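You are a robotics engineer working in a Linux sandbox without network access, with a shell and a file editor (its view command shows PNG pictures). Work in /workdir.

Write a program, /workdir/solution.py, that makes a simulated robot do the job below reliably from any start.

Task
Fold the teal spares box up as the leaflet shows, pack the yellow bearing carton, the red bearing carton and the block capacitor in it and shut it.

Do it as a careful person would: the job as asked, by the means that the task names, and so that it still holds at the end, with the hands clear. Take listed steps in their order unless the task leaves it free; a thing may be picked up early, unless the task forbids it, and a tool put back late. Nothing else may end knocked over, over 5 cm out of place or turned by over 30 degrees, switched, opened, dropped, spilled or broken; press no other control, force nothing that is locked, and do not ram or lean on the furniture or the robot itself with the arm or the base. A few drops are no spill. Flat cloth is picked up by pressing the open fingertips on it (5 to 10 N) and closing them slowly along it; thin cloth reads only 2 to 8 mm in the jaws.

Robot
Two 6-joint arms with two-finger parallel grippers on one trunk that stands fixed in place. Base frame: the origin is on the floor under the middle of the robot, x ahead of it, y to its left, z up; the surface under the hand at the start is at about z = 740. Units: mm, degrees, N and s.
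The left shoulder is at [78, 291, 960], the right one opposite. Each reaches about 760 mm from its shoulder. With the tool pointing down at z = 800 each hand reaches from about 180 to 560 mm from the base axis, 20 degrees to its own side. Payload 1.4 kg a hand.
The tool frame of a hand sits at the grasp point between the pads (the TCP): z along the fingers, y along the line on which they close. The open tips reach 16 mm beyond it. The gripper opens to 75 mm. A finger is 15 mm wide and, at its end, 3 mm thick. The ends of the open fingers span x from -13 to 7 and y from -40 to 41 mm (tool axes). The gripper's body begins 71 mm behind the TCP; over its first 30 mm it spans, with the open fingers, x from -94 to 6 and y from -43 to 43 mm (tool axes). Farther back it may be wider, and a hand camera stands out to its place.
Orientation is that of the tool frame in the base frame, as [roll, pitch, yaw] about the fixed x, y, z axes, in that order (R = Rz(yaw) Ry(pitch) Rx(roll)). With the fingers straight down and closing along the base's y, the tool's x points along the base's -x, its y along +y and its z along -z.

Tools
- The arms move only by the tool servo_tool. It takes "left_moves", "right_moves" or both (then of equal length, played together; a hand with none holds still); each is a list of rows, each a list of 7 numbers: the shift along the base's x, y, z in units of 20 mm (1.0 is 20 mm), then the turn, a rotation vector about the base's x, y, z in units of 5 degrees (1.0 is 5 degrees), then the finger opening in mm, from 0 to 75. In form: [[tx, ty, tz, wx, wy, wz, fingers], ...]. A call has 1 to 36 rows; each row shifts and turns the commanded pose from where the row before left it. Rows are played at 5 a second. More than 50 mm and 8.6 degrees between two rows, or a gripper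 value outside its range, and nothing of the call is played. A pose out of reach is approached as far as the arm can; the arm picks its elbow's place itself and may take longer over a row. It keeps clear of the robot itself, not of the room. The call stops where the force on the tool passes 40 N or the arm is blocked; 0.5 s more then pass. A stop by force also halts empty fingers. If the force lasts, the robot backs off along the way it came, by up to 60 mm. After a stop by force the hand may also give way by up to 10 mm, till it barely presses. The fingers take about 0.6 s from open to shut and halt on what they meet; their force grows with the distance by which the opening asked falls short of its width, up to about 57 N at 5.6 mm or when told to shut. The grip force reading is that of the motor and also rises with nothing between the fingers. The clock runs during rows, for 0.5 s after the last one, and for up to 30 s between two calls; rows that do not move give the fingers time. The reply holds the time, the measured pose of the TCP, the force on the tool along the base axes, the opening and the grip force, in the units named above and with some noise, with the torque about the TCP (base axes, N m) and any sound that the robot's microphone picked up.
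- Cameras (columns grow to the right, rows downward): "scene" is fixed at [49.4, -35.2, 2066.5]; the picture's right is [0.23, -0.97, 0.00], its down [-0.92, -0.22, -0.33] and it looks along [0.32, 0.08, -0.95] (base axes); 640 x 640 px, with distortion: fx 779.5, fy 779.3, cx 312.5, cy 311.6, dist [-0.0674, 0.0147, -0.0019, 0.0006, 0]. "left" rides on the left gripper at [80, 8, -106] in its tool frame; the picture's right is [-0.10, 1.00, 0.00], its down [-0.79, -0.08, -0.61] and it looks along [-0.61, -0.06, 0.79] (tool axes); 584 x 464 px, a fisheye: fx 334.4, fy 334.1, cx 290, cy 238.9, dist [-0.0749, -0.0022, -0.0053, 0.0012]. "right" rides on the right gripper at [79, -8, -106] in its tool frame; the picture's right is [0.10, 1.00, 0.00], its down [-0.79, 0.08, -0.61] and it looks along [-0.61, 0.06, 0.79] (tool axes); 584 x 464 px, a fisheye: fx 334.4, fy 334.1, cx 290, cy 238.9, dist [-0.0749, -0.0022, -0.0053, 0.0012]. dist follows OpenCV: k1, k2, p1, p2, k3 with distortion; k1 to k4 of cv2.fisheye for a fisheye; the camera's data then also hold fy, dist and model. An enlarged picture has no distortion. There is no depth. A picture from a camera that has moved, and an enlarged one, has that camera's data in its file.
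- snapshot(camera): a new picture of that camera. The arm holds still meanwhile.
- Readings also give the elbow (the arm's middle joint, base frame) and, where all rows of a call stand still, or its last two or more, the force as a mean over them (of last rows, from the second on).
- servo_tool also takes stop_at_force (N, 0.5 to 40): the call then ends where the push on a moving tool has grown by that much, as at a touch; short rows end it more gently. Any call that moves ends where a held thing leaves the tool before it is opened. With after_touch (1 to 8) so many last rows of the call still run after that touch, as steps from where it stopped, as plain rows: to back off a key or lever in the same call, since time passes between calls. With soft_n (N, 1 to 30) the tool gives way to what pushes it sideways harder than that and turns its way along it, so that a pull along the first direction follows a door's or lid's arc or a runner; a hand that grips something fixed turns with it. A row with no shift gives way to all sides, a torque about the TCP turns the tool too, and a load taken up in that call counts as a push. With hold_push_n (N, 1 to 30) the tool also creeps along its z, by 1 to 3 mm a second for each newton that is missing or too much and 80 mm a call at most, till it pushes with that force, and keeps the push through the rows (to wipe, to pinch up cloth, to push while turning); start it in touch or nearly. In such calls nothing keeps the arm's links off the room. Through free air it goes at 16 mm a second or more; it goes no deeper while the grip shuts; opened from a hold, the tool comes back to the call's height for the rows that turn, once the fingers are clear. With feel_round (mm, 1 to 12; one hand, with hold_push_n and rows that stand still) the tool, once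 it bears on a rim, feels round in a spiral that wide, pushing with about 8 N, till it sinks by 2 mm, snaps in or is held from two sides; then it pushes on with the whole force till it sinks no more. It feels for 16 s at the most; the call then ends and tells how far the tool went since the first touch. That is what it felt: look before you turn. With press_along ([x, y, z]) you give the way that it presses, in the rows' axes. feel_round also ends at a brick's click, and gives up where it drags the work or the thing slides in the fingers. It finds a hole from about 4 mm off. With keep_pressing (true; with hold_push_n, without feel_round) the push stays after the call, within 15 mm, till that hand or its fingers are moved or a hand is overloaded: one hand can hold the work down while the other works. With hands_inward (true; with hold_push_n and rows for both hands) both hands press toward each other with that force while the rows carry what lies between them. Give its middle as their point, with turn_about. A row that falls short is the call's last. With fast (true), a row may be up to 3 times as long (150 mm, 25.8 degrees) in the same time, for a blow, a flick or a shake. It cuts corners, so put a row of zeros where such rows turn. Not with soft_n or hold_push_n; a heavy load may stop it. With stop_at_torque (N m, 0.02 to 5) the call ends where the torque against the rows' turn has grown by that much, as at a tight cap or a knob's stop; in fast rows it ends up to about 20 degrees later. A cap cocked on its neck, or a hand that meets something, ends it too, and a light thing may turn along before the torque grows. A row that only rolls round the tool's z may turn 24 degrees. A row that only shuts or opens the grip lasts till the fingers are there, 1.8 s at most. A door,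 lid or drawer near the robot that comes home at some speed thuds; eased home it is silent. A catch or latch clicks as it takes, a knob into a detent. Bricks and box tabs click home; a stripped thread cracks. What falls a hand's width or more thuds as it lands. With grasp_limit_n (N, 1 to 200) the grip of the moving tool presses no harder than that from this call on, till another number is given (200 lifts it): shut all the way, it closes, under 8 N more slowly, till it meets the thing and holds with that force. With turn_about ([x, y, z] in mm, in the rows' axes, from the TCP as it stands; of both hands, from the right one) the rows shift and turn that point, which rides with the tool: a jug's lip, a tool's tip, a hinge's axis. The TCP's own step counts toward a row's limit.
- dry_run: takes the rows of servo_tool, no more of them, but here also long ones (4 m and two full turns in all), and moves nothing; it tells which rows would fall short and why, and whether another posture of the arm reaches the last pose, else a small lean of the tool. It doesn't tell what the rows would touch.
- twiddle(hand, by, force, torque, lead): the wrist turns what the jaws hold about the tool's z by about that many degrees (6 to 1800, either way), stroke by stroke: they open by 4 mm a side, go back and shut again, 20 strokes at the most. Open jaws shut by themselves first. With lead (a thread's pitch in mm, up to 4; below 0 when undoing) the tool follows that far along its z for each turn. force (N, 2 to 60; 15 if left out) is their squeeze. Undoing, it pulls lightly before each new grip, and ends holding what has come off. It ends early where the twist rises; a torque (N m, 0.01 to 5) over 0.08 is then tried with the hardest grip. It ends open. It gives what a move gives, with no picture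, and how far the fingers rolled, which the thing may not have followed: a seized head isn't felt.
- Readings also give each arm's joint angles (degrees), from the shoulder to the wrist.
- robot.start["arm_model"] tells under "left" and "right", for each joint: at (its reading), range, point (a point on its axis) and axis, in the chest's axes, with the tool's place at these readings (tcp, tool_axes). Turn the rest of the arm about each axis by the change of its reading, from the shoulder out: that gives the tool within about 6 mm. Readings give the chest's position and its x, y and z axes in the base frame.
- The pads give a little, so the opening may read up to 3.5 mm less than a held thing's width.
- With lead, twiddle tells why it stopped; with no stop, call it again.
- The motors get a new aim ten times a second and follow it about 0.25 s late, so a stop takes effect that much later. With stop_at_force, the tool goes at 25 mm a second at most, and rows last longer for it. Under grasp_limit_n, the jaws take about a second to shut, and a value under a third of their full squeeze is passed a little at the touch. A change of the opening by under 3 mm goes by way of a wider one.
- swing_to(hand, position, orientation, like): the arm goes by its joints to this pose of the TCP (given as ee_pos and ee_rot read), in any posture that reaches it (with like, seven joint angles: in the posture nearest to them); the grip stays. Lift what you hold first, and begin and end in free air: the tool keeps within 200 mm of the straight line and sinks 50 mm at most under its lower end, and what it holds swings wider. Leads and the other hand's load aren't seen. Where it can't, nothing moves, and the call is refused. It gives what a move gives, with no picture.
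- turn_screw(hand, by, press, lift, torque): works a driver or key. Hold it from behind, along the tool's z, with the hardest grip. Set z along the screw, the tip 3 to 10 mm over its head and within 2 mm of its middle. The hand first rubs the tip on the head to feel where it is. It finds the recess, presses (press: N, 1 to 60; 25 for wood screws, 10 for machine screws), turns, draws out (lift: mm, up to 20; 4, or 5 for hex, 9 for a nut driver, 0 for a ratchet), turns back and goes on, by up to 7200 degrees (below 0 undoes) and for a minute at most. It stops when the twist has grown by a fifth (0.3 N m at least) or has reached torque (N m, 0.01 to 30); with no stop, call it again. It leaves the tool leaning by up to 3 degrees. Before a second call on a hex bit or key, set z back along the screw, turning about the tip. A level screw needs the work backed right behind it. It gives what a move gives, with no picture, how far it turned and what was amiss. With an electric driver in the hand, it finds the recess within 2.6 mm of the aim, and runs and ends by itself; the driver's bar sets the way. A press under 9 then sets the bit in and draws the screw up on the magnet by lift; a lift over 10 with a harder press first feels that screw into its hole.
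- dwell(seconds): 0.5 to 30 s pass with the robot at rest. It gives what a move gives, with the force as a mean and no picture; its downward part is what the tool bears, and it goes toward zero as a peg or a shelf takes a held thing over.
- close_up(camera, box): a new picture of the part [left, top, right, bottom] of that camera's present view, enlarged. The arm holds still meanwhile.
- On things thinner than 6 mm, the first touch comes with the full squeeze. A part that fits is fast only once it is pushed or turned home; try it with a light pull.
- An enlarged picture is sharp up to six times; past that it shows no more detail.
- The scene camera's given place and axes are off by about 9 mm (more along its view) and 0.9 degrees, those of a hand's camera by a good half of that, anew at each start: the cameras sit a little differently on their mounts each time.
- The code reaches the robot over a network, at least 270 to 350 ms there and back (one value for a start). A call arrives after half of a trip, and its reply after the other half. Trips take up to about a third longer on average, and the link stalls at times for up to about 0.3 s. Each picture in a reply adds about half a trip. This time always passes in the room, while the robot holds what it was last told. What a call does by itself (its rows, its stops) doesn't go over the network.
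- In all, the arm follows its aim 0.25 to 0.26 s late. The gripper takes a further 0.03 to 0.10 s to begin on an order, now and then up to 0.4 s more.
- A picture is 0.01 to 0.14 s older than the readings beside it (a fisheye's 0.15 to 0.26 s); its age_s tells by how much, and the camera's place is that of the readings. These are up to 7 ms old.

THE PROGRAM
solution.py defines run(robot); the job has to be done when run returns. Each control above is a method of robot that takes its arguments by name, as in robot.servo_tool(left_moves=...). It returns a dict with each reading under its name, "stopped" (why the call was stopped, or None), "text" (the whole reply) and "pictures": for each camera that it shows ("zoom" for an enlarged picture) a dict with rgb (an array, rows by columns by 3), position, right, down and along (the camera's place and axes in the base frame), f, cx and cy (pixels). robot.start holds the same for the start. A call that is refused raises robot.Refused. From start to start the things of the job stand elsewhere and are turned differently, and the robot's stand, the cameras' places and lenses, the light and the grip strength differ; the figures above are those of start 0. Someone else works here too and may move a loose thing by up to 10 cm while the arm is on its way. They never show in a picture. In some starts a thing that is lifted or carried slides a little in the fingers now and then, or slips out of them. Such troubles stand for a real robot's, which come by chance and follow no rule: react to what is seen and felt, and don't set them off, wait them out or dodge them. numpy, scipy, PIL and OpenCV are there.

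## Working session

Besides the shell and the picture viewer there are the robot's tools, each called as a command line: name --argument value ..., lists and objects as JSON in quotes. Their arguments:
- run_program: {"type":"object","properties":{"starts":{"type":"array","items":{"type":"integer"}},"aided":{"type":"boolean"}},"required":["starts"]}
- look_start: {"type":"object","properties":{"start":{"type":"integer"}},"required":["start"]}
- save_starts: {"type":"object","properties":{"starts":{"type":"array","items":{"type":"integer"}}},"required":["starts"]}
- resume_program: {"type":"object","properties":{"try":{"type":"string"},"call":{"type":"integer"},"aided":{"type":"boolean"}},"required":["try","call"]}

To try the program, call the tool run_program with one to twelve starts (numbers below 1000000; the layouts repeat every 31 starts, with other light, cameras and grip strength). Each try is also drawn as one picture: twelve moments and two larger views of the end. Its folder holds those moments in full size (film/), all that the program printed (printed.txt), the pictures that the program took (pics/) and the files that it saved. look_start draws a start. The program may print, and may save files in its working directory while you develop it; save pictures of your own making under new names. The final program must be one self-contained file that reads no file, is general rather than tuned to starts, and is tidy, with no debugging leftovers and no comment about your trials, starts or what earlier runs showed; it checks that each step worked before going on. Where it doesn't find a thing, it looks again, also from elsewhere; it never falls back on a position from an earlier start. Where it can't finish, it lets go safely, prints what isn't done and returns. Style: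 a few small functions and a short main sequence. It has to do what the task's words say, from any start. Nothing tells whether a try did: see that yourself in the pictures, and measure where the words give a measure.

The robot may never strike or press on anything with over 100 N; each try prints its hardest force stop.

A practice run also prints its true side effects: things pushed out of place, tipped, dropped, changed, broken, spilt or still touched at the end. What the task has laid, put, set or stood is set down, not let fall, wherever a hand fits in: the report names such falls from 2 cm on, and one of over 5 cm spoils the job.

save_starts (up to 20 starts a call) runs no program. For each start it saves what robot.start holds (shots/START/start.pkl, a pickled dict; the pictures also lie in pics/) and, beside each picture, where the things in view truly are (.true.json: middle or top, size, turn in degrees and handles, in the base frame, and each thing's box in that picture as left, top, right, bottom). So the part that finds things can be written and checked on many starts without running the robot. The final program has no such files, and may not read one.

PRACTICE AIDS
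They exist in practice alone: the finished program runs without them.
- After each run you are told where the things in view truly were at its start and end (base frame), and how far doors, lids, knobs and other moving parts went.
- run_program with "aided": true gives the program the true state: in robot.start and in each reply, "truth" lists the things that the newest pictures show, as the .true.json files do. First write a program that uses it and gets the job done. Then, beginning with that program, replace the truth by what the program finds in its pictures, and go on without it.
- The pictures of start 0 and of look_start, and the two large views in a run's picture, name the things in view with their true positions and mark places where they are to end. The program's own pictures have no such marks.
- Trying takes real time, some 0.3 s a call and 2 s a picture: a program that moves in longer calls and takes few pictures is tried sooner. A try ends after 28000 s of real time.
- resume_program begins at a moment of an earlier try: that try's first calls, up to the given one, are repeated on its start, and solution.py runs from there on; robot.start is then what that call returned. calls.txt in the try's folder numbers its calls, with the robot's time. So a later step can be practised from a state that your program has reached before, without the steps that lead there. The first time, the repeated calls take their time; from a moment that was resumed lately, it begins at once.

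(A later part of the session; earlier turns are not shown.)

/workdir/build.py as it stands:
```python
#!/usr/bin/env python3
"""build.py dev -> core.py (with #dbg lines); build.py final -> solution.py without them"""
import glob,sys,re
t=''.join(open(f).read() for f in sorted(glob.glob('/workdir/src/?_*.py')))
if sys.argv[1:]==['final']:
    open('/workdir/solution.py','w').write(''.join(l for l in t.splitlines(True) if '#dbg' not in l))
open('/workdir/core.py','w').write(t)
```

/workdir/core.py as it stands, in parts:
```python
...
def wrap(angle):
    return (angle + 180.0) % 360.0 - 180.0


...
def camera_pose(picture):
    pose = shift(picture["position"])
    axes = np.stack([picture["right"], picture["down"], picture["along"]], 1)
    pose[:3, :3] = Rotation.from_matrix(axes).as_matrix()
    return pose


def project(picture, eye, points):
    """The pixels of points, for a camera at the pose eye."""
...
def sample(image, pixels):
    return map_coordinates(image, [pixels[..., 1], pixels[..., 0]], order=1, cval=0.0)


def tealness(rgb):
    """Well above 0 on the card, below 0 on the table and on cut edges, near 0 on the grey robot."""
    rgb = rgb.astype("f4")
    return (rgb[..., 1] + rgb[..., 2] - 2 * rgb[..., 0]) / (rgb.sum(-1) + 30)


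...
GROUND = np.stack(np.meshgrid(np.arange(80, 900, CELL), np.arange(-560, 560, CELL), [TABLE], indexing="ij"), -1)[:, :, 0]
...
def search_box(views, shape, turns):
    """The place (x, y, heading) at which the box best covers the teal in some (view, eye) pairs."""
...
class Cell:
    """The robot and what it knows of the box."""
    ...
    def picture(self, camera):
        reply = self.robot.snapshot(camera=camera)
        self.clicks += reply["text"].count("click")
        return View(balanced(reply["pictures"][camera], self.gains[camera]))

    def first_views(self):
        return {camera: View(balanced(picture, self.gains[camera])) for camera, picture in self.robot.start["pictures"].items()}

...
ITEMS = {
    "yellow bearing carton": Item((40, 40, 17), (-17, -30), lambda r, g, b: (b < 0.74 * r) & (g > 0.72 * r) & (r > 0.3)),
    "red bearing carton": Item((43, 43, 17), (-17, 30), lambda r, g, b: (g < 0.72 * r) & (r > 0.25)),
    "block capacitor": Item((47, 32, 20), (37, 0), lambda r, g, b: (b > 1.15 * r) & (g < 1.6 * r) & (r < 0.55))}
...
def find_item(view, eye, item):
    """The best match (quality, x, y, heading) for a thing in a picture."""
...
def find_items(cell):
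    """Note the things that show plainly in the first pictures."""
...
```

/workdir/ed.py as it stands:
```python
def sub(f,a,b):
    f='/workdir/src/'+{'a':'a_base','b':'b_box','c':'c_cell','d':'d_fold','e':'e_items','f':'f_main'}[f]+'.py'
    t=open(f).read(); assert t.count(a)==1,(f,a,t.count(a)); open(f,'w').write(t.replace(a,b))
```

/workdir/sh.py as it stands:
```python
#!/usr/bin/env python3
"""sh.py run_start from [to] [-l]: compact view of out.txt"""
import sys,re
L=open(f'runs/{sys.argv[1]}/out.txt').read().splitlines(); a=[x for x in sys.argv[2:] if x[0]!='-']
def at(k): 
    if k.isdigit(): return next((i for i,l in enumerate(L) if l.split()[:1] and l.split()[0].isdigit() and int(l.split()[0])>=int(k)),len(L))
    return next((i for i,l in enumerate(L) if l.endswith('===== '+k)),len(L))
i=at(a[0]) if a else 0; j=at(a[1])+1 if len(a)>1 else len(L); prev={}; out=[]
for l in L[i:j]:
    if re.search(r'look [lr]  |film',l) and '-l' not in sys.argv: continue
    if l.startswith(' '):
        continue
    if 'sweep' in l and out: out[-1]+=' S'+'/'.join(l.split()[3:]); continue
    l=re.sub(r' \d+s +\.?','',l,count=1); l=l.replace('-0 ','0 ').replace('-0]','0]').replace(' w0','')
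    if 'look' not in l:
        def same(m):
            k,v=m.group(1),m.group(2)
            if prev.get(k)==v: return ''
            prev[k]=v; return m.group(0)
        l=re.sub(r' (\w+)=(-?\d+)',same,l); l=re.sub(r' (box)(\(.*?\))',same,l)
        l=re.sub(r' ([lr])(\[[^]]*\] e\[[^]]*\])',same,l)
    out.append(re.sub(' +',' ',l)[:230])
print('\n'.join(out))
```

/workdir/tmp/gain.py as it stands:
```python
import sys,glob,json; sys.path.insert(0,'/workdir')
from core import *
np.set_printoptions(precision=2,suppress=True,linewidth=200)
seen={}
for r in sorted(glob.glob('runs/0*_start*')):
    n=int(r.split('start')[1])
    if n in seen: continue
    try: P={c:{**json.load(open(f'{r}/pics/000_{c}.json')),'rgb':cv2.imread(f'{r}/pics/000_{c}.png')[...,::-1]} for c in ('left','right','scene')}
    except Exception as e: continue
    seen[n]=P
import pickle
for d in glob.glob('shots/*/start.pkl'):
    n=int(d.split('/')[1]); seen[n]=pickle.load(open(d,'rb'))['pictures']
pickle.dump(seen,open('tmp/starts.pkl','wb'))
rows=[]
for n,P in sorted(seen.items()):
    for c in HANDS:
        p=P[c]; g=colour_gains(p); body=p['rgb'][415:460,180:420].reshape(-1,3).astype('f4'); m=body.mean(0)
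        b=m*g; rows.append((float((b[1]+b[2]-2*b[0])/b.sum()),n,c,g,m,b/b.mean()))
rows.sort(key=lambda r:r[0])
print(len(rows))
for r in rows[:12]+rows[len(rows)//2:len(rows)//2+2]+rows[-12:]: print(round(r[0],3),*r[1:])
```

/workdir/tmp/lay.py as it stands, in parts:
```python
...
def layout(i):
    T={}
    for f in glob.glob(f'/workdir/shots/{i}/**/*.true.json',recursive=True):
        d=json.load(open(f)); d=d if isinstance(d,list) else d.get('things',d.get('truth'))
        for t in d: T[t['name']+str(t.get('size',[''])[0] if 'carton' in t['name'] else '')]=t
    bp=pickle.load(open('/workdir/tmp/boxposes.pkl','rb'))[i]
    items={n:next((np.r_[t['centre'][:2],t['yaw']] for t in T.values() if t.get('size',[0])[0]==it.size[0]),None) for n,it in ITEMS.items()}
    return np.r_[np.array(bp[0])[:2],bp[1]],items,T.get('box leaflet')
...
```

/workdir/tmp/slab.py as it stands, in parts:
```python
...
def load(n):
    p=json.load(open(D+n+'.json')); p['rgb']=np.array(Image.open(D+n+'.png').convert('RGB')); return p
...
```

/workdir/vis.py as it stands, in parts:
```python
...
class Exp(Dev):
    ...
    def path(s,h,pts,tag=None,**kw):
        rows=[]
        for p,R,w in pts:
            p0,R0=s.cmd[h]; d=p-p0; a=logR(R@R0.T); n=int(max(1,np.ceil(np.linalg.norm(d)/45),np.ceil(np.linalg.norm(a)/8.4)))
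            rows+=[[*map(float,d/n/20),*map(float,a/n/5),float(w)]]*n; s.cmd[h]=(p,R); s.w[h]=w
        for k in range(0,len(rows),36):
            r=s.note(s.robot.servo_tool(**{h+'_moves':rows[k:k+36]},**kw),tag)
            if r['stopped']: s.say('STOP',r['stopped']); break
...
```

```bash
cd /workdir; cat src/e_items.py
```

```text
# ---------------------------------------------------------------- the things to pack

# A thing's size, its place on the box's floor and a test of its colour, given as shares of the table's.
Item = namedtuple("Item", "size slot colour")
ITEMS = {
    "yellow bearing carton": Item((40, 40, 17), (-17, -30), lambda r, g, b: (b < 0.74 * r) & (g > 0.72 * r) & (r > 0.3)),
    "red bearing carton": Item((43, 43, 17), (-17, 30), lambda r, g, b: (g < 0.72 * r) & (r > 0.25)),
    "block capacitor": Item((47, 32, 20), (37, 0), lambda r, g, b: (b > 1.15 * r) & (g < 1.6 * r) & (r < 0.55))}
CUBOID = np.array(list(np.ndindex(2, 2, 2))) - [0.5, 0.5, 0]
FINE = np.stack(np.meshgrid(np.arange(60, 850, 1.5), np.arange(-580, 580, 1.5), [TABLE], indexing="ij"), -1)[:, :, 0]
# Where the left hand looks round from: x, y, the height, the camera's heading and the pitch. The right one mirrors it.
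LOOKOUTS = [(330, 290, 160, 180, 0), (460, 160, 160, 200, 15), (260, 210, 160, 180, -10), (540, 310, 160, 180, 30),
            (500, 260, 160, 220, 15), (500, 360, 160, 140, 15), (420, 410, 160, 120, 0), (300, 260, 160, 220, 15),
            (330, 150, 90, 52, 28), (330, 270, 90, 76, 20), (300, 240, 90, 262, 10), (340, -60, 90, 35, 30)]
PARKING = [(x, y) for x in range(300, 571, 30) for y in range(-390, 391, 30)]
ELBOW_ROOM = 40
CHEST = 190  # nearer than this, the robot's chest overhangs a thing
PLAY = [(22, 0, 0), (-22, 0, 0), (0, 22, 0), (0, -22, 0)]
LOW, HIGH = 32, 68  # how high things are carried over the table, and over the box's walls


def centroid(outline):
    moments = cv2.moments(outline)
    return np.array([moments["m10"], moments["m01"]]) / moments["m00"]


def match_outline(blob, size, origin):
    """How well a block of a size, seen from origin, can cover a blob on the table's plane, and at what place."""
    def shadow(place):
        corners = carry(on_table(place), CUBOID * size) - origin
        return cv2.convexHull((origin + corners * (TABLE - origin[2]) / corners[:, 2:])[:, :2].astype("f4"))

    place, matches = np.r_[centroid(blob), 0], []
    for place[2] in range(0, 180, 3):
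        place[:2] += centroid(blob) - centroid(shadow(place))
        common = cv2.intersectConvexConvex(blob, shadow(place))[0]
        matches.append((common / (cv2.contourArea(blob) + cv2.contourArea(shadow(place)) - common), *place))
    return max(matches)


def find_item(view, eye, item):
    """The best match (quality, x, y, heading) for a thing in a picture."""
    rgb = cv2.GaussianBlur(view.picture["rgb"].astype("f4"), (0, 0), 0.7)
    coloured = item.colour(*np.moveaxis(rgb / view.table, -1, 0))
    pixels = project(view.picture, eye, FINE)
    mask = cv2.morphologyEx((sample(coloured * view.lit, pixels) > 0.5).astype("u1"), cv2.MORPH_CLOSE, np.ones((5, 5)))
    mask = cv2.morphologyEx(mask, cv2.MORPH_OPEN, np.ones((3, 3)))
    blue = sample(rgb[..., 2], pixels)
    backdrop = sample((view.card | (view.teal < -0.1)) & ~coloured, pixels)
    matches = [(0, 0, 0, 0)]
    for contour in cv2.findContours(mask, cv2.RETR_LIST, cv2.CHAIN_APPROX_SIMPLE)[0]:
        hull = cv2.convexHull(contour)
        whole = (hull > 0).all() and (hull < np.subtract(mask.shape[::-1], 1)).all()
        if whole and 400 < cv2.contourArea(hull) < 3000 and min(cv2.minAreaRect(hull)[1]) > 14:
            inside = cv2.fillConvexPoly(np.zeros_like(mask), hull, 1)
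            around = cv2.dilate(inside, np.ones((15, 15))) > cv2.dilate(inside, np.ones((5, 5)))
            dark, bright = np.percentile(blue[cv2.erode(inside, np.ones((7, 7))) > 0], [15, 95])
            if backdrop[around].mean() > 0.55 and mask[inside > 0].mean() > 0.55 and bright > 1.6 * dark + min(dark, 10):
                matches.append(match_outline(FINE[hull[:, 0, 1], hull[:, 0, 0], :2].astype("f4"), item.size, eye[:3, 3]))
    return max(matches)


def spot_item(cell, name, hand):
    """Bring a thing's place up to date from a hand's camera; False if it does not show."""
    view = cell.picture(hand)
    quality, *place = find_item(view, cell.box.eye(cell.arms[hand], view), ITEMS[name])
    cell.robot.say("   spot", name, hand, 100 * quality, np.array(place), cell.robot.item(name))  #dbg
    if quality > 0.7:
        cell.items[name] = np.array(place)
    return quality > 0.7


def place_of(cell, name):
    """Where a thing lies; if that is not known, both hands look round for it."""
    if name in cell.items or any(spot_item(cell, name, hand) for hand in HANDS):
        return cell.items[name]
    for x, y, height, camera, pitch in LOOKOUTS:
        for hand, sign in zip(HANDS, (1, -1)):
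            cell.send(hand, Way(aim((x, min(sign * y, WALL - 125), TABLE + height), sign * camera, pitch), OPEN))
            if spot_item(cell, name, hand):
                return cell.items[name]
    raise Trouble(f"the {name} was not found")


def find_items(cell):
    """Note the things that show plainly in the first pictures."""
    views = [(view, cell.box.eye(cell.arms[camera], view) if camera in HANDS else camera_pose(view.picture))
             for camera, view in cell.first_views().items()]
    for name, item in ITEMS.items():
        quality, *place = max(find_item(view, eye, item) for view, eye in views)
        cell.robot.say("   first", name, 100 * quality, np.array(place), cell.robot.item(name))  #dbg
        if quality > 0.78:
            cell.items[name] = np.array(place)


def worth(margin):
    """What a margin of comfort counts: a lack of it much, plenty of it nothing more."""
    return np.minimum(np.minimum(8 * margin - 70, margin), 30)


def gripping(point, camera, pitch):
    return aim(np.add(point, UP * (3.5 + 6.3 * abs(np.sin(np.radians(pitch))))), camera, pitch)


def locate(cell, name, hand, grip):
    """Look for a thing from above a grip, then from higher up, where glare falls elsewhere, then everywhere."""
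    for pose in (shift(UP * 62) @ grip, shift(UP * 100) @ grip @ shift([30, 30, 0])):
        cell.send(hand, Way(pose, OPEN))
        if spot_item(cell, name, hand):
            return
    del cell.items[name]
    place_of(cell, name)
    cell.send(hand, Way(shift(UP * 62) @ grip, OPEN))


def others(cell, name):
    return np.reshape([place for other, place in cell.items.items() if other != name], (-1, 3))


def best_grip(cell, name, hand, pitch):
    """The merit and the pose of the best grip on a thing, for a hand at a pitch; at full stretch it may be askew."""
    x, y, angle = place_of(cell, name)
    walls, options = standing(cell.box.shape), []
    for quarter, skew in product(range(4), (0, -18, 18) if pitch > 50 else (0,)):
        grip = gripping((x, y, TABLE), angle + 90 * quarter + skew, pitch)
        room = min(min(gap(walls, finger) - 16, gap(others(cell, name), finger) - 38) for finger in carry(grip, [(-4, 38, 0), (-4, -38, 0)]))
        merit = worth(comfort(hand, [grip, shift(UP * 80) @ grip], x, y).min()) + 2 * min(room, 0)
        merit -= np.linalg.norm(turn_between(cell.arms[hand].pose, grip)) / 15 + abs(skew)
        options.append((merit + 25 * (quarter % 2) * (ITEMS[name].size[0] != ITEMS[name].size[1]), grip))
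    return max(options, key=lambda option: option[0])


def pick(cell, name, hand, pitch):
    """Look at a thing from near by till it is where it was expected, then grip it."""
    for _ in range(4):
        before, grip = cell.items[name], best_grip(cell, name, hand, pitch)[1]
        locate(cell, name, hand, grip)
        merit, seen = best_grip(cell, name, hand, pitch)
        if merit < -50 and np.linalg.norm((cell.items[name] - before)[:2]) > 25:
            break
        if np.linalg.norm((seen - grip)[:3, 3]) < 18 and np.linalg.norm(turn_between(grip, seen)) < 25:
            way = Way(seen, OPEN)
            cell.move({hand: [raised(way, 50), raised(way, 26)]}, step=14)
            cell.move({hand: [way]}, wait=1)
            cell.carrier = hand
            cell.move({hand: [way._replace(width=0)]}, wait=5, grip=30)
            if not ITEMS[name].size[1] - 7 < cell.arms[hand].width < ITEMS[name].size[0] + 3:
                break
            return
    raise Trouble(f"the {name} was not gripped")


def set_down(cell, name, hand, drop):
    """Carry the held thing low to a pose of the hand, lower it till it rests and let go."""
    arm, walls, frame = cell.arms[hand], standing(cell.box.shape), cell.box.frame
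    width = arm.width
    del cell.items[name]
    ways = route(hand, arm.way, Way(shift(UP * (TABLE + LOW - drop[2, 3])) @ drop, 0), TABLE + LOW)
    cell.move({hand: [raised(way, np.interp(gap(walls, way.pose[:3, 3]), [75, 120], [HIGH - LOW, 0])) for way in ways]}, step=30, wait=1, grip=30)
    if panel_at(carry(np.linalg.inv(frame), drop[:3, 3])) == NAMES.index("floor"):
        with suppress(Trouble):
            drop = cell.sight(hand) @ np.linalg.inv(frame) @ drop
    way = Way(drop, 0)
    cell.move({hand: [raised(way, 18)]}, step=12, grip=30)
    cell.move({hand: [way, way._replace(push=np.r_[-3 * UP, 0, 0, 0])]}, step=4, wait=2, grip=30)
    if arm.width < width - 8:
        raise Trouble(f"the {name} slipped out of the fingers")
    cell.carrier = None
    cell.items[name] = np.r_[drop[:2, 3], np.degrees(np.arctan2(drop[1, 1], drop[0, 1]))]
    way = way._replace(width=width + 13)
    cell.move({hand: [way, way, way, raised(way, 25), raised(way, 62)]}, step=12)
    locate(cell, name, hand, drop)


def plan_move(cell, name, drops, pitches):
    """The merit, hand, pitch and pose for the best of some drops, each a merit, a point and the camera's heading by hand."""
    options = []
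    for hand in HANDS:
        for pitch in pitches:
            poses = np.array([gripping(point, cameras[hand], pitch) for _, point, cameras in drops])
            from_other = np.abs(poses[:, 1, 3] - SHOULDERS[other_hand(hand)][1]) - 160
            merits = worth(np.minimum(comfort(hand, poses), from_other)) + [merit for merit, _, _ in drops]
            options.append((merits.max() + best_grip(cell, name, hand, pitch)[0] - abs(pitch) / 3, hand, pitch, poses[merits.argmax()]))
    return max(options, key=lambda option: option[0])


def move_item(cell, name, plan):
    merit, hand, pitch, drop = plan
    cell.robot.say("move", name, hand, pitch, merit, drop[:3, 3])  #dbg
    pick(cell, name, hand, pitch)
    set_down(cell, name, hand, drop)


def spare_reach(point):
    """By how much a point lies within easy reach of an arm."""
    return min(540 - gap(np.array(list(SHOULDERS.values())), point), point[0] - CHEST)


def draw_out(cell, name):
    """Reach in under the robot's chest with a slanting hand and pull a thing out, then look where it has got to."""
    x, y, _ = cell.items.pop(name)
    hand = HANDS[int(y < 0)]
    inside, outside = (Way(gripping((far, y, TABLE + 2), 180, -35), OPEN) for far in (max(x - 15, 130), CHEST + 30))
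    cell.send(hand, raised(outside, 62))
    for ways in ([outside, inside, inside], [inside._replace(width=0)] * 6, [raised(outside, 3)._replace(width=0)]):
        with suppress(Trouble):
            cell.move({hand: ways}, grip=30)
    cell.move({hand: [outside] * 4 + [raised(outside, 62)]}, step=12)
    if place_of(cell, name)[0] < CHEST:
        raise Trouble(f"the {name} lies out of reach")


def parking_merit(cell, name, swept, point):
    """How free a point is of the blank's way, the leaflet and the other things, and how well a hand reaches it."""
    room = min(gap(swept, point), leaflet_gap(np.r_[point, TABLE]), gap(others(cell, name), point) - 25)
    return min(room - ELBOW_ROOM, spare_reach(point) / 2, 25)


def park(cell, name, swept):
    """Put a thing where it is out of the way and in easy reach."""
    if place_of(cell, name)[0] < CHEST:
        draw_out(cell, name)
    drops = []
    for point in PARKING:
        cameras = {hand: np.degrees(np.arctan2(*(shoulder[:2] - point)[::-1])) for hand, shoulder in SHOULDERS.items()}
        merit = 2 * parking_merit(cell, name, swept, point) - np.linalg.norm(place_of(cell, name)[:2] - point) / 15
        drops.append((merit, (*point, TABLE), cameras))
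    move_item(cell, name, plan_move(cell, name, drops, (-24, -12, 0, 15, 28, 40, 48, 52)))


def clear_way(cell, places):
    """Park the things that lie where the blank goes on its way to some places, or too far off to be packed from there."""
    def in_the_way(name):
        point = place_of(cell, name)
        return gap(swept, point) < ELBOW_ROOM or spare_reach(point) < 0

    legs = [slide_path(*leg)[::2] for leg in zip([cell.box.place, *places], places)]
    swept = swept_by(np.concatenate(legs + [places + play for play in PLAY]))
    for name in [name for name in ITEMS if in_the_way(name)]:
        persist(cell, lambda: park(cell, name, swept), lambda: not in_the_way(name), tries=7)


def packed(cell, name):
    """Whether a thing lies in the box, clear of where the flap and the wings go."""
    corners = carry(np.linalg.inv(cell.box.frame) @ on_table(place_of(cell, name)), CUBOID * ITEMS[name].size)
    return -52 < corners[:, 0].min() and corners[:, 0].max() < 74 and np.abs(corners[:, 1]).max() < 70


def put_in(cell, name):
    """Put a thing in the box, by way of a better place if it lies awkwardly."""
    def plan():
        cameras = {"left": cell.box.shape[2] + 180, "right": cell.box.shape[2]}
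        return plan_move(cell, name, [(0, carry(cell.box.frame, (*ITEMS[name].slot, CARD)), cameras)], (10, 22))

    if spare_reach(place_of(cell, name)) < 0 or plan()[0] < -60:
        park(cell, name, swept_by([cell.box.place]))
    move_item(cell, name, plan())
```

```bash
cd /workdir; python3 - <<'E'
from ed import sub
sub('b','''    """The gains that take a camera's colour cast off, judged by the table: the brightest of what lies before the robot."""
    pixels = project(picture, camera_pose(picture), GROUND[50:125, 40:240].reshape(-1, 3))
    rgb = np.stack([sample(picture["rgb"][..., colour].astype("f4"), pixels) for colour in range(3)], 1)
    rgb = rgb[rgb.min(1) > 5]
    table = np.median(rgb[rgb.sum(1).argsort()][len(rgb) * 60 // 100:len(rgb) * 85 // 100], 0)
''','''    """The gains that take a camera's colour cast off, judged by the table: the warmest large area before the robot."""
    pixels = project(picture, camera_pose(picture), GROUND[30:125, 40:240].reshape(-1, 3))
    rgb = np.stack([sample(colour, pixels) for colour in cv2.split(cv2.blur(picture["rgb"].astype("f4"), (5, 5)))], 1)
    rgb = rgb[rgb.min(1) > 5]
    table = np.median(rgb[np.abs(tealness(rgb) - np.percentile(tealness(rgb), 8)) < 0.05], 0)
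''')
E
./build.py; cat tmp/t1.py | head -30; cat tmp/lay.py; python3 tmp/gain.py; nproc
```

```text
import sys,pickle,time; sys.path.insert(0,'/workdir')
from core import *
np.set_printoptions(precision=1,suppress=True,linewidth=200)
B=pickle.load(open('/workdir/tmp/boxposes.pkl','rb'))
print(len(RIM_CUT),RIM_CUT.sum())
for s in range(31):
    st=pickle.load(open(f'/workdir/shots/{s}/start.pkl','rb'))
    arms={h:Arm(h,st) for h in HANDS}
    if s<2:
        for h,a in arms.items(): print(a.joints,st[h+'_joint angles'],abs(chain(h,a.joints)[6]-a.read_pose).max(),a.lens[:3,3])
    T=Tracker(arms); t=time.time()
    V=[(View(p),camera_pose(p)) for p in(st['pictures'][c] for c in('scene','left','right'))]
    sc,pl=search_box(V,np.r_[400,0,0,np.zeros(14)],np.arange(-180,180,4))
    sc1,pl1=search_box(V[:1],np.r_[400,0,0,np.zeros(14)],np.arange(-180,180,4))
    o=f"{s} {sc:.2f} {pl-np.r_[B[s][0][:2],B[s][1]]} {sc1:.2f} {pl1-np.r_[B[s][0][:2],B[s][1]]} {time.time()-t:.1f}s"
    T.expect_place(pl)
    for (v,e),h in zip(V[1:],HANDS):
        g=search_box([(v,T.eye(arms[h],v))],T.shape,np.arange(-12,13,3))[1]
        ok=T.update(arms[h],v,(30,20,10,5,3,3),g); o+=f" | {ok} {T.last[0]} {T.last[1]}"
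    print(o,T.shape[:3]-np.r_[B[s][0][:2],B[s][1]],f'{time.time()-t:.1f}s')
import sys,pickle,json,glob; sys.path.insert(0,'/workdir')
from core import *
def layout(i):
    T={}
    for f in glob.glob(f'/workdir/shots/{i}/**/*.true.json',recursive=True):
        d=json.load(open(f)); d=d if isinstance(d,list) else d.get('things',d.get('truth'))
        for t in d: T[t['name']+str(t.get('size',[''])[0] if 'carton' in t['name'] else '')]=t
    bp=pickle.load(open('/workdir/tmp/boxposes.pkl','rb'))[i]
    items={n:next((np.r_[t['centre'][:2],t['yaw']] for t in T.values() if t.get('size',[0])[0]==it.size[0]),None) for n,it in ITEMS.items()}
    return np.r_[np.array(bp[0])[:2],bp[1]],items,T.get('box leaflet')
if __name__=='__main__':
    np.set_printoptions(precision=0,suppress=True,linewidth=200)
    for i in range(31):
        b,it,l=layout(i); print(i,b,*it.values(),l and (l['centre'],l['yaw'],l['size']))
190
-0.025 80 right [0.81 1.1  1.33] [64.09 45.08 37.57] [1.02 0.99 0.99]
-0.023 25 left [1. 1. 1.] [47.94 47.47 44.73] [1.02 1.02 0.96]
-0.021 501 right [0.92 1.02 1.12] [77.62 68.43 60.81] [1.02 1.   0.98]
-0.02 500 left [0.98 1.01 1.01] [55.74 53.24 51.51] [1.02 1.01 0.97]
-0.019 168 left [1.01 1.   0.98] [51.   50.93 50.61] [1.02 1.01 0.97]
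-0.018 534 right [1.   0.99 1.03] [64.29 64.07 60.1 ] [1.02 1.   0.98]
-0.018 7 left [0.95 1.   1.09] [46.53 44.01 39.24] [1.02 1.   0.98]
-0.016 534 left [1.01 0.99 1.  ] [41.38 42.   40.67] [1.02 1.   0.98]
-0.016 521 left [0.99 0.99 1.02] [56.26 55.02 52.81] [1.02 1.   0.99]
-0.014 9 left [0.96 1.01 1.06] [48.93 45.56 43.18] [1.01 1.   0.99]
-0.013 2 left [0.94 1.01 1.09] [50.81 46.18 43.19] [1.01 0.99 1.  ]
-0.013 174 left [0.95 1.   1.09] [46.91 44.01 39.96] [1.01 1.   0.99]
0.008 160 left [0.98 1.   1.03] [33.74 33.54 32.81] [0.99 1.   1.01]
0.008 8 left [0.99 1.01 1.01] [49.23 48.54 49.2 ] [0.99 1.   1.01]
0.026 28 right [0.99 1.   1.02] [40.42 41.54 41.38] [0.97 1.   1.02]
0.026 514 left [1.01 1.   0.99] [31.74 32.98 34.33] [0.97 1.   1.03]
0.028 22 right [0.99 1.01 1.  ] [33.62 33.44 35.21] [0.97 0.99 1.03]
0.029 17 right [0.96 0.98 1.1 ] [40.14 40.01 37.31] [0.97 1.   1.03]
0.029 15 right [0.98 1.   1.03] [39.74 39.93 40.29] [0.97 1.   1.03]
0.029 212 left [1.02 0.99 1.  ] [28.2  30.   30.51] [0.97 1.   1.03]
0.031 517 left [1.01 0.98 1.01] [27.95 29.93 29.91] [0.97 1.   1.03]
0.034 533 right [0.97 0.99 1.07] [26.34 26.34 25.7 ] [0.97 0.99 1.04]
0.035 17 left [0.96 0.99 1.08] [32.93 32.86 31.49] [0.97 0.99 1.04]
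0.036 23 right [0.96 1.01 1.05] [47.39 46.22 46.65] [0.96 0.99 1.04]
0.04 538 right [0.99 0.99 1.03] [31.54 32.63 33.15] [0.96 0.99 1.05]
0.042 23 left [0.97 0.99 1.06] [36.22 36.57 36.48] [0.96 0.99 1.05]
2
```

```bash
cd /workdir; cat > tmp/t9.py <<'E'
import sys,pickle,time,glob; sys.path.insert(0,'/workdir'); sys.path.insert(0,'/workdir/tmp')
from core import *
from lay import layout
from types import SimpleNamespace as NS
np.set_printoptions(precision=0,suppress=True,linewidth=200)
ns=sorted(int(d.split('/')[-2]) for d in glob.glob('/workdir/shots/*/start.pkl'))
for n in ns[int(sys.argv[1])::2]:
    st=pickle.load(open(f'/workdir/shots/{n}/start.pkl','rb'))
    cell=Cell(NS(start=st,say=lambda *a:0,item=lambda n:0)); b,it,_=layout(n%31)
    views = [(view, camera_pose(view.picture)) for view in cell.first_views().values()]
    p=search_box(views, cell.box.shape, np.arange(-180, 180, 4)); e=p-b; e[2]=wrap(e[2])
    find_items(cell)
    ie=[round(float(np.linalg.norm((cell.items[k]-it[k])[:2]))) if k in cell.items and it[k] is not None else None for k in ITEMS]
    bad=np.linalg.norm(e[:2])>25 or abs(e[2])>7 or any(x is not None and x>50 for x in ie)
    print(n,e,ie,'BAD' if bad else '')
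E
(python3 tmp/t9.py 0 > tmp/t9a.txt & python3 tmp/t9.py 1 > tmp/t9b.txt; wait); cat tmp/t9?.txt | grep -E "BAD|None" | sort -n; cat tmp/t9?.txt | wc -l
```

```text
1 [-13.   4.   2.] [8, 17, None] 
9 [-6. -8.  0.] [32, 37, None] 
10 [-1. 16. -0.] [21, 51, 17] BAD
11 [  7. -17.   1.] [None, 13, None] 
12 [ 1. 19.  2.] [None, 29, 18] 
15 [ 0. -1. -1.] [12, 7, None] 
16 [-19.  -3.   0.] [25, 8, None] 
17 [5. 1. 1.] [3, 5, None] 
19 [-3. 17.  2.] [56, 5, None] BAD
20 [-3.  3. -1.] [6, 62, 6] BAD
21 [13.  5.  0.] [9, 16, None] 
22 [ 4. -6. -1.] [54, 11, 8] BAD
23 [25. -9. -1.] [20, 12, None] BAD
24 [-6. -5. -0.] [56, 37, None] BAD
26 [ 12. -30.   2.] [25, 23, 36] BAD
27 [-10. -14.   2.] [18, 20, None] 
28 [-4. 16.  2.] [28, 22, None] 
29 [-10.   3.  -0.] [23, 9, None] 
30 [-11.  18.   1.] [15, 18, None] 
80 [ 1. -0.  4.] [11, 16, None] 
500 [2. 0. 3.] [31, 35, None] 
501 [-3. -5. -1.] [11, 14, None] 
503 [1. 7. 2.] [10, 17, None] 
505 [ 2. -8.  0.] [None, 7, None] 
507 [-5. -9. -3.] [16, 35, 179] BAD
509 [-5. -6.  2.] [15, 15, None] 
512 [  9. -11.   0.] [19, 6, None] 
513 [-7. -7.  1.] [4, 6, None] 
515 [-3.  1.  2.] [None, 14, 5] 
517 [29.  5.  0.] [10, 20, None] BAD
518 [ 0. -2. -1.] [10, 67, 4] BAD
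519 [ 5. -1. -1.] [32, 15, None] 
522 [  4. -18.  -2.] [27, 22, 74] BAD
523 [ 10. -18.  -2.] [81, 27, None] BAD
524 [-0. 16.  2.] [31, 17, None] 
525 [-2.  3. -0.] [9, 3, None] 
526 [-11.  10.   1.] [11, 73, None] BAD
527 [-6.  3.  0.] [27, 32, None] 
528 [-17.  -0.  -2.] [21, 21, None] 
531 [-2. -8. -1.] [26, 35, None] 
533 [21. 16.  2.] [30, 30, None] BAD
535 [-22.  10.  -4.] [39, 52, 17] BAD
536 [ -2. -12.   0.] [None, 30, None] 
537 [  3. -16.  -0.] [23, 63, None] BAD
538 [ -5. -13.  -3.] [19, 24, None] 
71
```

```bash
cd /workdir; cat > tmp/t10.py <<'E'
import sys,pickle,time,glob; sys.path.insert(0,'/workdir'); sys.path.insert(0,'/workdir/tmp')
from core import *
from lay import layout
from types import SimpleNamespace as NS
np.set_printoptions(precision=2,suppress=True,linewidth=200)
ims=[]
for n in map(int,sys.argv[1:]):
    st=pickle.load(open(f'/workdir/shots/{n}/start.pkl','rb'))
    cell=Cell(NS(start=st,say=lambda *a:0,item=lambda n:0)); b,it,_=layout(n%31)
    k='block capacitor'
    for c,v in cell.first_views().items():
        r=find_item(v,camera_pose(v.picture),ITEMS[k]); print(n,c,np.array(r),it[k])
        im=np.zeros((640,640,3),'u1'); p=v.picture['rgb']; im[:p.shape[0],:p.shape[1]]=p[...,::-1]
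        if r[0]: cv2.circle(im,tuple(project(v.picture,camera_pose(v.picture),np.array([r[1],r[2],750.])).astype(int)),25,(0,0,255))
        ims.append(im)
cv2.imwrite('/workdir/tmp/a.png',np.vstack([np.hstack(ims[k:k+3]) for k in range(0,len(ims),3)]))
E
python3 tmp/t10.py 507
```

```text
507 scene [   0.78  458.29 -478.16   81.  ] [ 539. -318.   -1.]
507 right [0 0 0 0] [ 539. -318.   -1.]
507 left [   0.73  541.3  -366.11  150.  ] [ 539. -318.   -1.]
```

View /workdir/tmp/a.png

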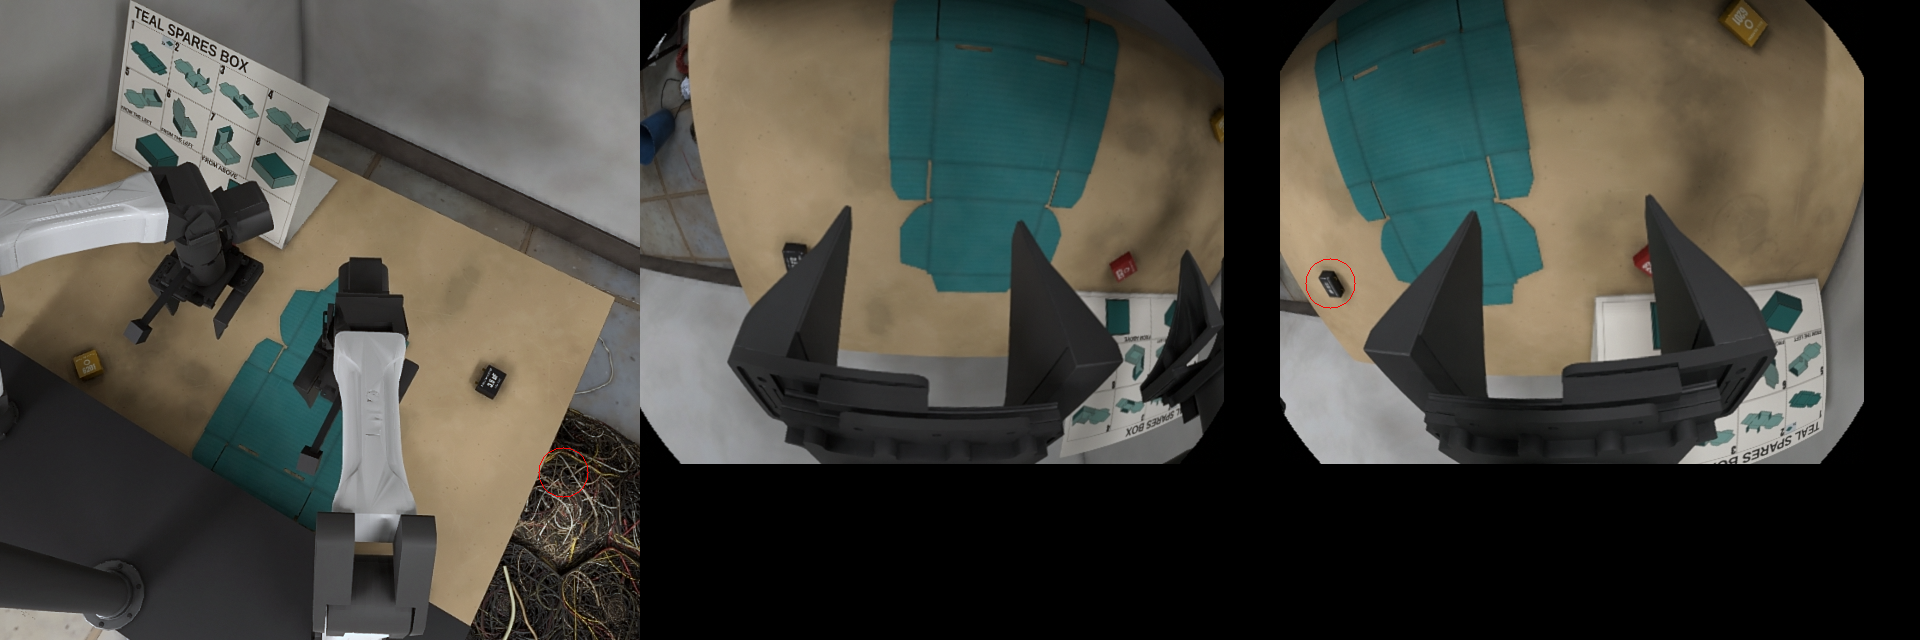

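```bash
cd /workdir; ./sh.py 057_start175 184 262 | cut -c1-230; grep -h -B1 "TROUBLE a move was stopped" runs/05[127]_start*/out.txt | grep -v "^--" | cut -c1-190 | head -60
```

```text
184look l 212 0.0 [1] [365.8 45.6 -81.5] off [-2.3 0.2 -1.1 -0.6 -0.5 0.5] ls=87 lfe=89 lbe=88 rs=85 rfe=88 rbe=88
184===== right_front_ear
185 l[-142 0 62] e[0 0 2] w74 r[328 -86 146] e[1 -1 1] w75 box(367,60,1,-79,t0) lfe=88 rfe=88 ls=87 rs=85 lbe=88 rbe=88 
186look l 137 0.0 [1] [365.5 46.5 -81.5] off [-2.3 0.1 -1.0 -0.6 -0.5 0.4] ls=87 lfe=88 lbe=88 rs=85 rfe=89 rbe=88
187 l[-141 -1 10] e[0 -1 0] w74 
188 l[-141 1 2] e[0 1 1] w74 F[0 0 -18] 
188felt [0.7 0.4 1.0] [0.1 0.2 0.1]
189 l[-141 1 3] e[0 0 0] w74 F[0 0 -18] 
190 l[-141 0 3] e[-3 -1 0] w64 F[1 0 -18] box(366,61,1,-79,t0) 
191 l[-138 -4 23] e[-6 -4 2] w52 F[6 0 -25] iw=32 wt=13 lfe=104 ls=91 
192 l[-149 -8 28] e[-12 -8 -31] w48 box(367,57,1,-79,t0) iw=10 lfe=93 rs=84 ls=87 stopped in row 1 (left hand): the force on the tool passed its limit at 40 N (the readings are from after the stop); the commanded pose is now the m
192TROUBLE a move was stopped: stopped in row 1 (left hand): the force on the tool passed its limit at 40 N (the readings are from after the stop); the commanded pose is now the measured one (137, 0.0, [1])
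194 l[-138 -3 75] e[11 5 -10] w60 r[329 -88 145] e[1 -2 0] w75 box(367,55,1,-79,t0) lfe=92 
195look l 116 0.1 [27 27 31] [365.1 43.6 -80.9] off [-2.2 0.3 -0.9 -1.2 -0.3 -0.2] ls=89 lfe=94 lbe=87 rs=85 rfe=90 rbe=88
195AGAIN
198 l[-143 0 60] e[-2 0 -1] w74 r[324 -89 145] e[0 -2 0] w75 
199look l 135 0.1 [13] [367.5 41.1 -80.7] off [-2.3 0.2 -1.1 -0.7 -0.3 -0.2] ls=88 lfe=92 lbe=87 rs=85 rfe=88 rbe=88
200 l[-143 0 10] e[-1 0 0] w74 
201 l[-141 1 2] e[0 1 1] w74 F[0 0 -18] 
201felt [0.5 0.3 0.9] [0.0 0.1 0.0]
202 l[-142 1 2] e[0 0 0] w74 F[0 0 -18] 
203 l[-141 0 3] e[-2 0 1] w62 F[1 0 -18] box(367,57,1,-78,t0) iw=11 
204 l[-137 -3 21] e[-5 -3 1] w51 F[6 0 -25] box(367,56,0,-78,t0) iw=49 wt=9 lfe=106 ls=92 
205 l[-138 0 59] e[0 0 -1] w75 box(369,50,1,-78,t0) iw=20 lfe=92 ls=87 
206 l[-183 1 63] e[0 1 -1] r[38 0 65] e[-2 0 1] 
207look r 166 0.1 [12] [367.2 39.1 -80.7] off [-2.7 -0.0 0.5 3.7 -0.4 -2.9] iw=21 ls=87 lfe=92 lbe=88 rs=85 rfe=88 rbe=88
208 r[38 -2 11] e[-2 -2 0] 
209 r[35 -4 5] e[-5 -4 2] F[0 0 -22] box(369,50,0,-78,t0) 
210look l 163 0.1 [5] [368.0 37.1 -80.8] off [-2.4 0.3 -1.5 -0.7 -0.5 -0.0] iw=23 ls=87 lfe=92 lbe=88 rs=85 rfe=88 rbe=88
211 l[-185 0 10] e[-2 0 -1] r[34 -3 5] e[-4 -3 2] F[0 0 -22] 
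212 l[-184 0 2] e[-1 0 0] F[0 0 -2] F[0 0 -22] 
213 l[-171 -1 3] e[4 -1 0] F[3 0 -1] r[33 -4 5] e[-5 -4 2] F[-2 0 -22] iw=21 
214 l[-162 -1 25] e[6 -1 2] F[4 0 1] F[-2 0 -22] iw=30 wt=5 fw=6  S12/15/1.0
215 l[-152 -2 45] e[5 -2 1] F[3 0 1] r[33 -5 4] e[-5 -4 1] F[-2 0 -22] iw=35 wt=7 fw=13  S27/29/0.9
216 l[-140 -2 63] e[2 -2 2] F[2 0 1] r[33 -6 3] e[-5 -5 1] F[-1 0 -22] iw=38 wt=9 fw=22  S41/43/0.8
217 l[-131 -2 74] e[-1 -2 2] w16 F[2 0 1] r[33 -4 5] e[-5 -4 2] F[-1 0 -22] iw=41 wt=10 fw=34  S55/55/0.8
218 l[-115 -2 79] e[1 -2 4] w28 F[2 0 1] F[-1 0 -22] iw=46 wt=12 fw=46  S67/68/0.8
219 l[-99 -1 79] e[1 -1 5] w44 F[2 0 0] r[33 -5 4] e[-5 -4 2] F[-1 0 -22] iw=44 wt=11 fw=64  S80/80/0.8
220 l[-85 0 78] e[4 0 6] w46 F[2 0 0] r[33 -4 5] e[-5 -4 2] F[-1 0 -22] iw=41 wt=10 fw=76  S86/86/0.8
221 l[-66 1 68] e[13 1 2] w46 F[6 0 -4] r[32 -4 5] e[-6 -3 2] F[-3 0 -22] iw=44 wt=12 fw=91 rfe=91  S36/59/1.0
222 l[-59 2 52] e[3 2 -3] w46 F[1 0 -7] r[33 -5 4] e[-5 -4 1] F[-1 0 -22] wt=15 iw=74  S77/84/0.8
223 l[-62 1 38] e[-6 1 -5] w43 F[-1 0 -5] r[34 -4 4] e[-4 -3 2] F[1 0 -22] wt=12 iw=111 fw=87 rfe=89 rs=85  S102/119/0.8
224 l[-64 1 31] e[-4 1 1] w37 F[-4 0 -3] r[34 -3 5] e[-4 -3 2] F[2 0 -22] iw=130 fw=90 lfe=90 rfe=90 rs=86  S137/142/0.8
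225 l[-64 1 31] e[1 1 4] w34 F[-5 0 -2] r[35 -3 5] e[-3 -2 2] F[2 0 -22] iw=131 wt=13 rs=87  S150/142/0.8
226 l[-64 1 30] e[0 1 4] w34 F[-5 0 -2] r[35 -3 5] e[-3 -3 2] F[3 0 -22] iw=132 wt=14  S150/143/0.9
227 l[-64 1 30] e[0 1 3] w34 F[-6 0 -2] F[3 0 -22]  S150/145/1.0
228 l[-65 1 29] e[-1 1 3] w34 F[-6 0 -2] F[3 0 -22] wt=15  S150/147/1.1
229 l[-58 -2 29] e[9 -2 4] w34 F[-3 0 -5] r[25 5 14] e[-13 5 12] F[1 0 -22] box(368,50,0,-78,t0) iw=131 rs=88 ls=88 stopped in row 3 (left hand): the held thing left the tool; the commanded pose is now the measured one 
229TROUBLE a move was stopped: stopped in row 3 (left hand): the held thing left the tool; the commanded pose is now the measured one (163, 0.1, [5])
231 l[-61 -1 81] e[-2 1 -4] w46 r[35 -9 76] e[7 -10 -9] w12 box(368,59,34,-77,t11) iw=108 wt=10 fw=78 lfe=89 rfe=88 rs=87 bw=3 ls=87 lid=3 
232look l 57 7.6 [176 176 180 52 52 62 14 32] [365.6 37.5 -80.0] off [-2.2 0.2 -1.1 -1.0 -0.6 0.1] fw=51 wt=52 iw=62 ls=31 lfe=32 lbe=88 rs=82 rfe=90 rbe=88
232AGAIN
235 l[-183 0 64] e[0 0 0] w45 r[41 -2 64] e[1 -2 -1] box(343,154,20,-77,t7) iw=114 wt=2 fw=49 rfe=87 lid=2 bw=2 
236look r 119 0.9 [601 611 56 68] [349.7 142.8 -80.9] off [-2.7 0.3 0.8 3.9 -0.0 -2.8] fw=53 wt=44 iw=53 ls=60 lfe=21 lbe=87 rs=82 rfe=90 rbe=83
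236TROUBLE the box is not where it was (119, 0.9, [601, 611, 56, 68])
238 l[-76 -4 85] e[0 0 0] w57 r[151 -4 85] e[1 1 0] w12 box(344,149,1,-77,t0) iw=78 wt=4 fw=50 
239look l 189 0.0 [27 86 50 30 30] [346.8 140.1 -79.6] off [-2.1 0.2 -1.2 -0.9 -0.7 0.5] fw=48 wt=35 iw=48 ls=87 lfe=18 lbe=87 rs=85 rfe=90 rbe=85
239AGAIN
239drag left side left 90 0 58.6
240 l[-1 76 74] e[-1 0 -1] w50 r[420 -93 146] e[0 1 1] w75 box(361,139,0,-83,t0) wt=7 fw=52 rs=84 
241look l 141 0.2 [112 127 18] [364.4 126.9 -85.9] off [-2.2 0.3 -1.2 -1.1 -0.5 0.4] fw=50 wt=35 iw=52 ls=88 lfe=18 lbe=86 rs=85 rfe=90 rbe=86
242 l[-1 77 26] e[-1 0 0] w50 
243 l[-1 76 24] e[-1 0 -2] w2 box(360,140,1,-84,t0) ls=89 
244 l[75 67 26] e[-1 1 0] w2 box(361,59,1,-80,t1) 
245 l[-1 76 75] e[-1 -1 0] w40 box(361,59,1,-80,t0) ls=87 
246look l 198 0.3 [6] [357.6 47.2 -82.5] off [-2.2 0.4 -1.1 -1.0 -0.6 0.4] fw=49 wt=35 iw=52 ls=88 lfe=17 lbe=87 rs=85 rfe=90 rbe=87
247 l[-183 -1 64] e[-1 -1 0] r[40 -1 63] e[0 -1 -1] 
248look r 138 0.3 [16] [359.0 47.7 -82.0] off [-2.7 -0.1 0.8 3.6 -0.2 -3.0] fw=49 wt=36 iw=51 ls=88 lfe=19 lbe=88 rs=85 rfe=88 rbe=88
249 r[40 -2 10] e[0 -2 -1] 
250 r[37 -3 4] e[-3 -3 1] F[0 0 -22] box(361,59,0,-80,t0) 
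251look l 160 0.3 [12 86] [359.8 48.9 -82.3] off [-2.1 0.3 -1.0 -1.1 -0.5 0.6] fw=50 wt=32 iw=53 ls=88 lfe=86 lbe=88 rs=85 rfe=88 rbe=88
252 l[-72 -1 35] e[-1 -1 -1] w74 r[37 -4 4] e[-4 -3 1] F[0 0 -22] 
253 l[-47 0 55] e[14 0 10] w75 F[5 0 4] r[35 -5 4] e[-6 -4 1] F[-2 0 -22] fw=77 rfe=88  S22/49/1.0
254 l[-36 1 57] e[4 1 3] w75 F[4 0 1] r[36 -5 3] e[-5 -5 1] F[-2 0 -22] fw=90 lfe=90 rfe=90  S60/60/0.8
255 l[-67 2 42] e[-10 2 -4] w45 F[-2 0 -7] r[37 -4 4] e[-4 -3 1] F[1 0 -22] iw=110 wt=9 fw=66 rfe=88 rs=89 ls=89 
256 l[-64 0 41] e[-8 0 2] w44 F[-3 0 -6] r[37 -3 4] e[-4 -3 1] F[1 0 -22] iw=114 wt=6 fw=70 lfe=95 rfe=94 rs=91 ls=91  S18/16/1.0
257 l[-61 0 40] e[-3 0 8] w44 F[-4 0 -5] F[2 0 -22] iw=116 wt=5 fw=74 lfe=98 rfe=97 rs=92 ls=92  S34/17/1.0
258 w44 F[-6 0 -6] F[3 0 -22] lfe=97 rfe=92 rs=91  S35/19/1.3
259 l[-62 1 40] e[-3 1 8] w43 F[-7 0 -7] r[38 -4 4] e[-3 -3 1] F[4 0 -22] iw=117 rfe=93  S37/20/1.6
260 l[-62 1 39] e[-2 1 8] w43 F[-9 0 -8] r[37 -3 4] e[-4 -3 2] F[4 0 -22] iw=118 wt=4 fw=75 rfe=94  S38/20/1.9
261 l[-61 1 39] e[-2 1 8] w43 F[-10 0 -10] F[5 0 -22] iw=119 wt=3 fw=76  S38/21/2.2
262 l[-61 1 39] e[-1 1 8] w43 F[-12 0 -11] F[6 0 -22] fw=77 
18 35s   . l[361 167 32] e[-70 -36 -0] w9 box(424,-132,0,74,t0)  stopped in row 7 (left hand): the held thing left the tool; the commanded pose is now the measured one 
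18 35s TROUBLE a move was stopped: stopped in row 7 (left hand): the held thing left the tool; the commanded pose is now the measured one (166, 0.5, [15])
50 108s   . l[-105 177 74] e[142 -59 48] w47 box(372,-83,0,-75,t0)  stopped in row 1 (left hand): the arm was blocked (hand on something outside); the commanded pose is now the measured one 
50 108s TROUBLE a move was stopped: stopped in row 1 (left hand): the arm was blocked (hand on something outside); the commanded pose is now the measured one (124, 0.1, [5])
67 123s   . r[-4 -88 6] e[-4 2 3] w66 F[0 1 -18] box(381,-81,1,-45,t0)  stopped in row 4 (right hand): the force on the tool passed its limit at 40 N (the readings are from after the stop); 
67 123s TROUBLE a move was stopped: stopped in row 4 (right hand): the force on the tool passed its limit at 40 N (the readings are from after the stop); the commanded pose is now the measur
335 736s   . l[-43 162 62] e[-26 132 -6] w23 box(362,84,0,-82,t0) ls=90 lfe=90 wt=91 lbe=88 iw=88 fw=89 lf=62 rfe=90 rlw=95  stopped in row 8 (left hand): the held thing left the tool; the c
335 736s TROUBLE a move was stopped: stopped in row 8 (left hand): the held thing left the tool; the commanded pose is now the measured one (120, 2.4, [33])
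192 437s   . l[-149 -8 28] e[-12 -8 -31] w48 box(367,57,1,-79,t0) iw=10 rfe=88 lfe=93 rs=84 ls=87 rbe=88 lbe=88  stopped in row 1 (left hand): the force on the tool passed its limit at 40 N 
192 437s TROUBLE a move was stopped: stopped in row 1 (left hand): the force on the tool passed its limit at 40 N (the readings are from after the stop); the commanded pose is now the measur
229 500s   . l[-58 -2 29] e[9 -2 4] w34 F[-3 0 -5] r[25 5 14] e[-13 5 12] w0 F[1 -0 -22] box(368,50,0,-78,t0) iw=131 wt=15 fw=90 lfe=90 rfe=90 rbe=88 lbe=88 rs=88 ls=88  stopped in row 3 (le
229 500s TROUBLE a move was stopped: stopped in row 3 (left hand): the held thing left the tool; the commanded pose is now the measured one (163, 0.1, [5])
255 576s   . r[193 -78 6] e[-6 4 4] w64 F[-0 1 -18] box(356,78,1,-85,t0) rbe=88 llw=94 wt=92 lbe=88 fw=89 iw=88 lfe=90  stopped in row 2 (right hand): the force on the tool passed its limit 
255 576s TROUBLE a move was stopped: stopped in row 2 (right hand): the force on the tool passed its limit at 40 N (the readings are from after the stop); the commanded pose is now the measu
78 165s   . r[-3 -88 6] e[-3 1 4] w67 F[0 1 -18] box(395,-50,1,-41,t0)  stopped in row 5 (right hand): the force on the tool passed its limit at 40 N (the readings are from after the stop); 
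78 165s TROUBLE a move was stopped: stopped in row 5 (right hand): the force on the tool passed its limit at 40 N (the readings are from after the stop); the commanded pose is now the measur
89 182s   . r[-1 -88 6] e[-1 1 4] w66 F[-0 1 -18] box(399,-46,1,-42,t0)  stopped in row 5 (right hand): the force on the tool passed its limit at 40 N (the readings are from after the stop);
89 182s TROUBLE a move was stopped: stopped in row 5 (right hand): the force on the tool passed its limit at 40 N (the readings are from after the stop); the commanded pose is now the measur
134 250s   . r[-2 -92 4] e[-3 -3 1] w64 F[-0 1 -18] box(382,-96,0,-48,t0)  stopped in row 5 (right hand): the force on the tool passed its limit at 40 N (the readings are from after the stop
134 250s TROUBLE a move was stopped: stopped in row 5 (right hand): the force on the tool passed its limit at 40 N (the readings are from after the stop); the commanded pose is now the measu
```

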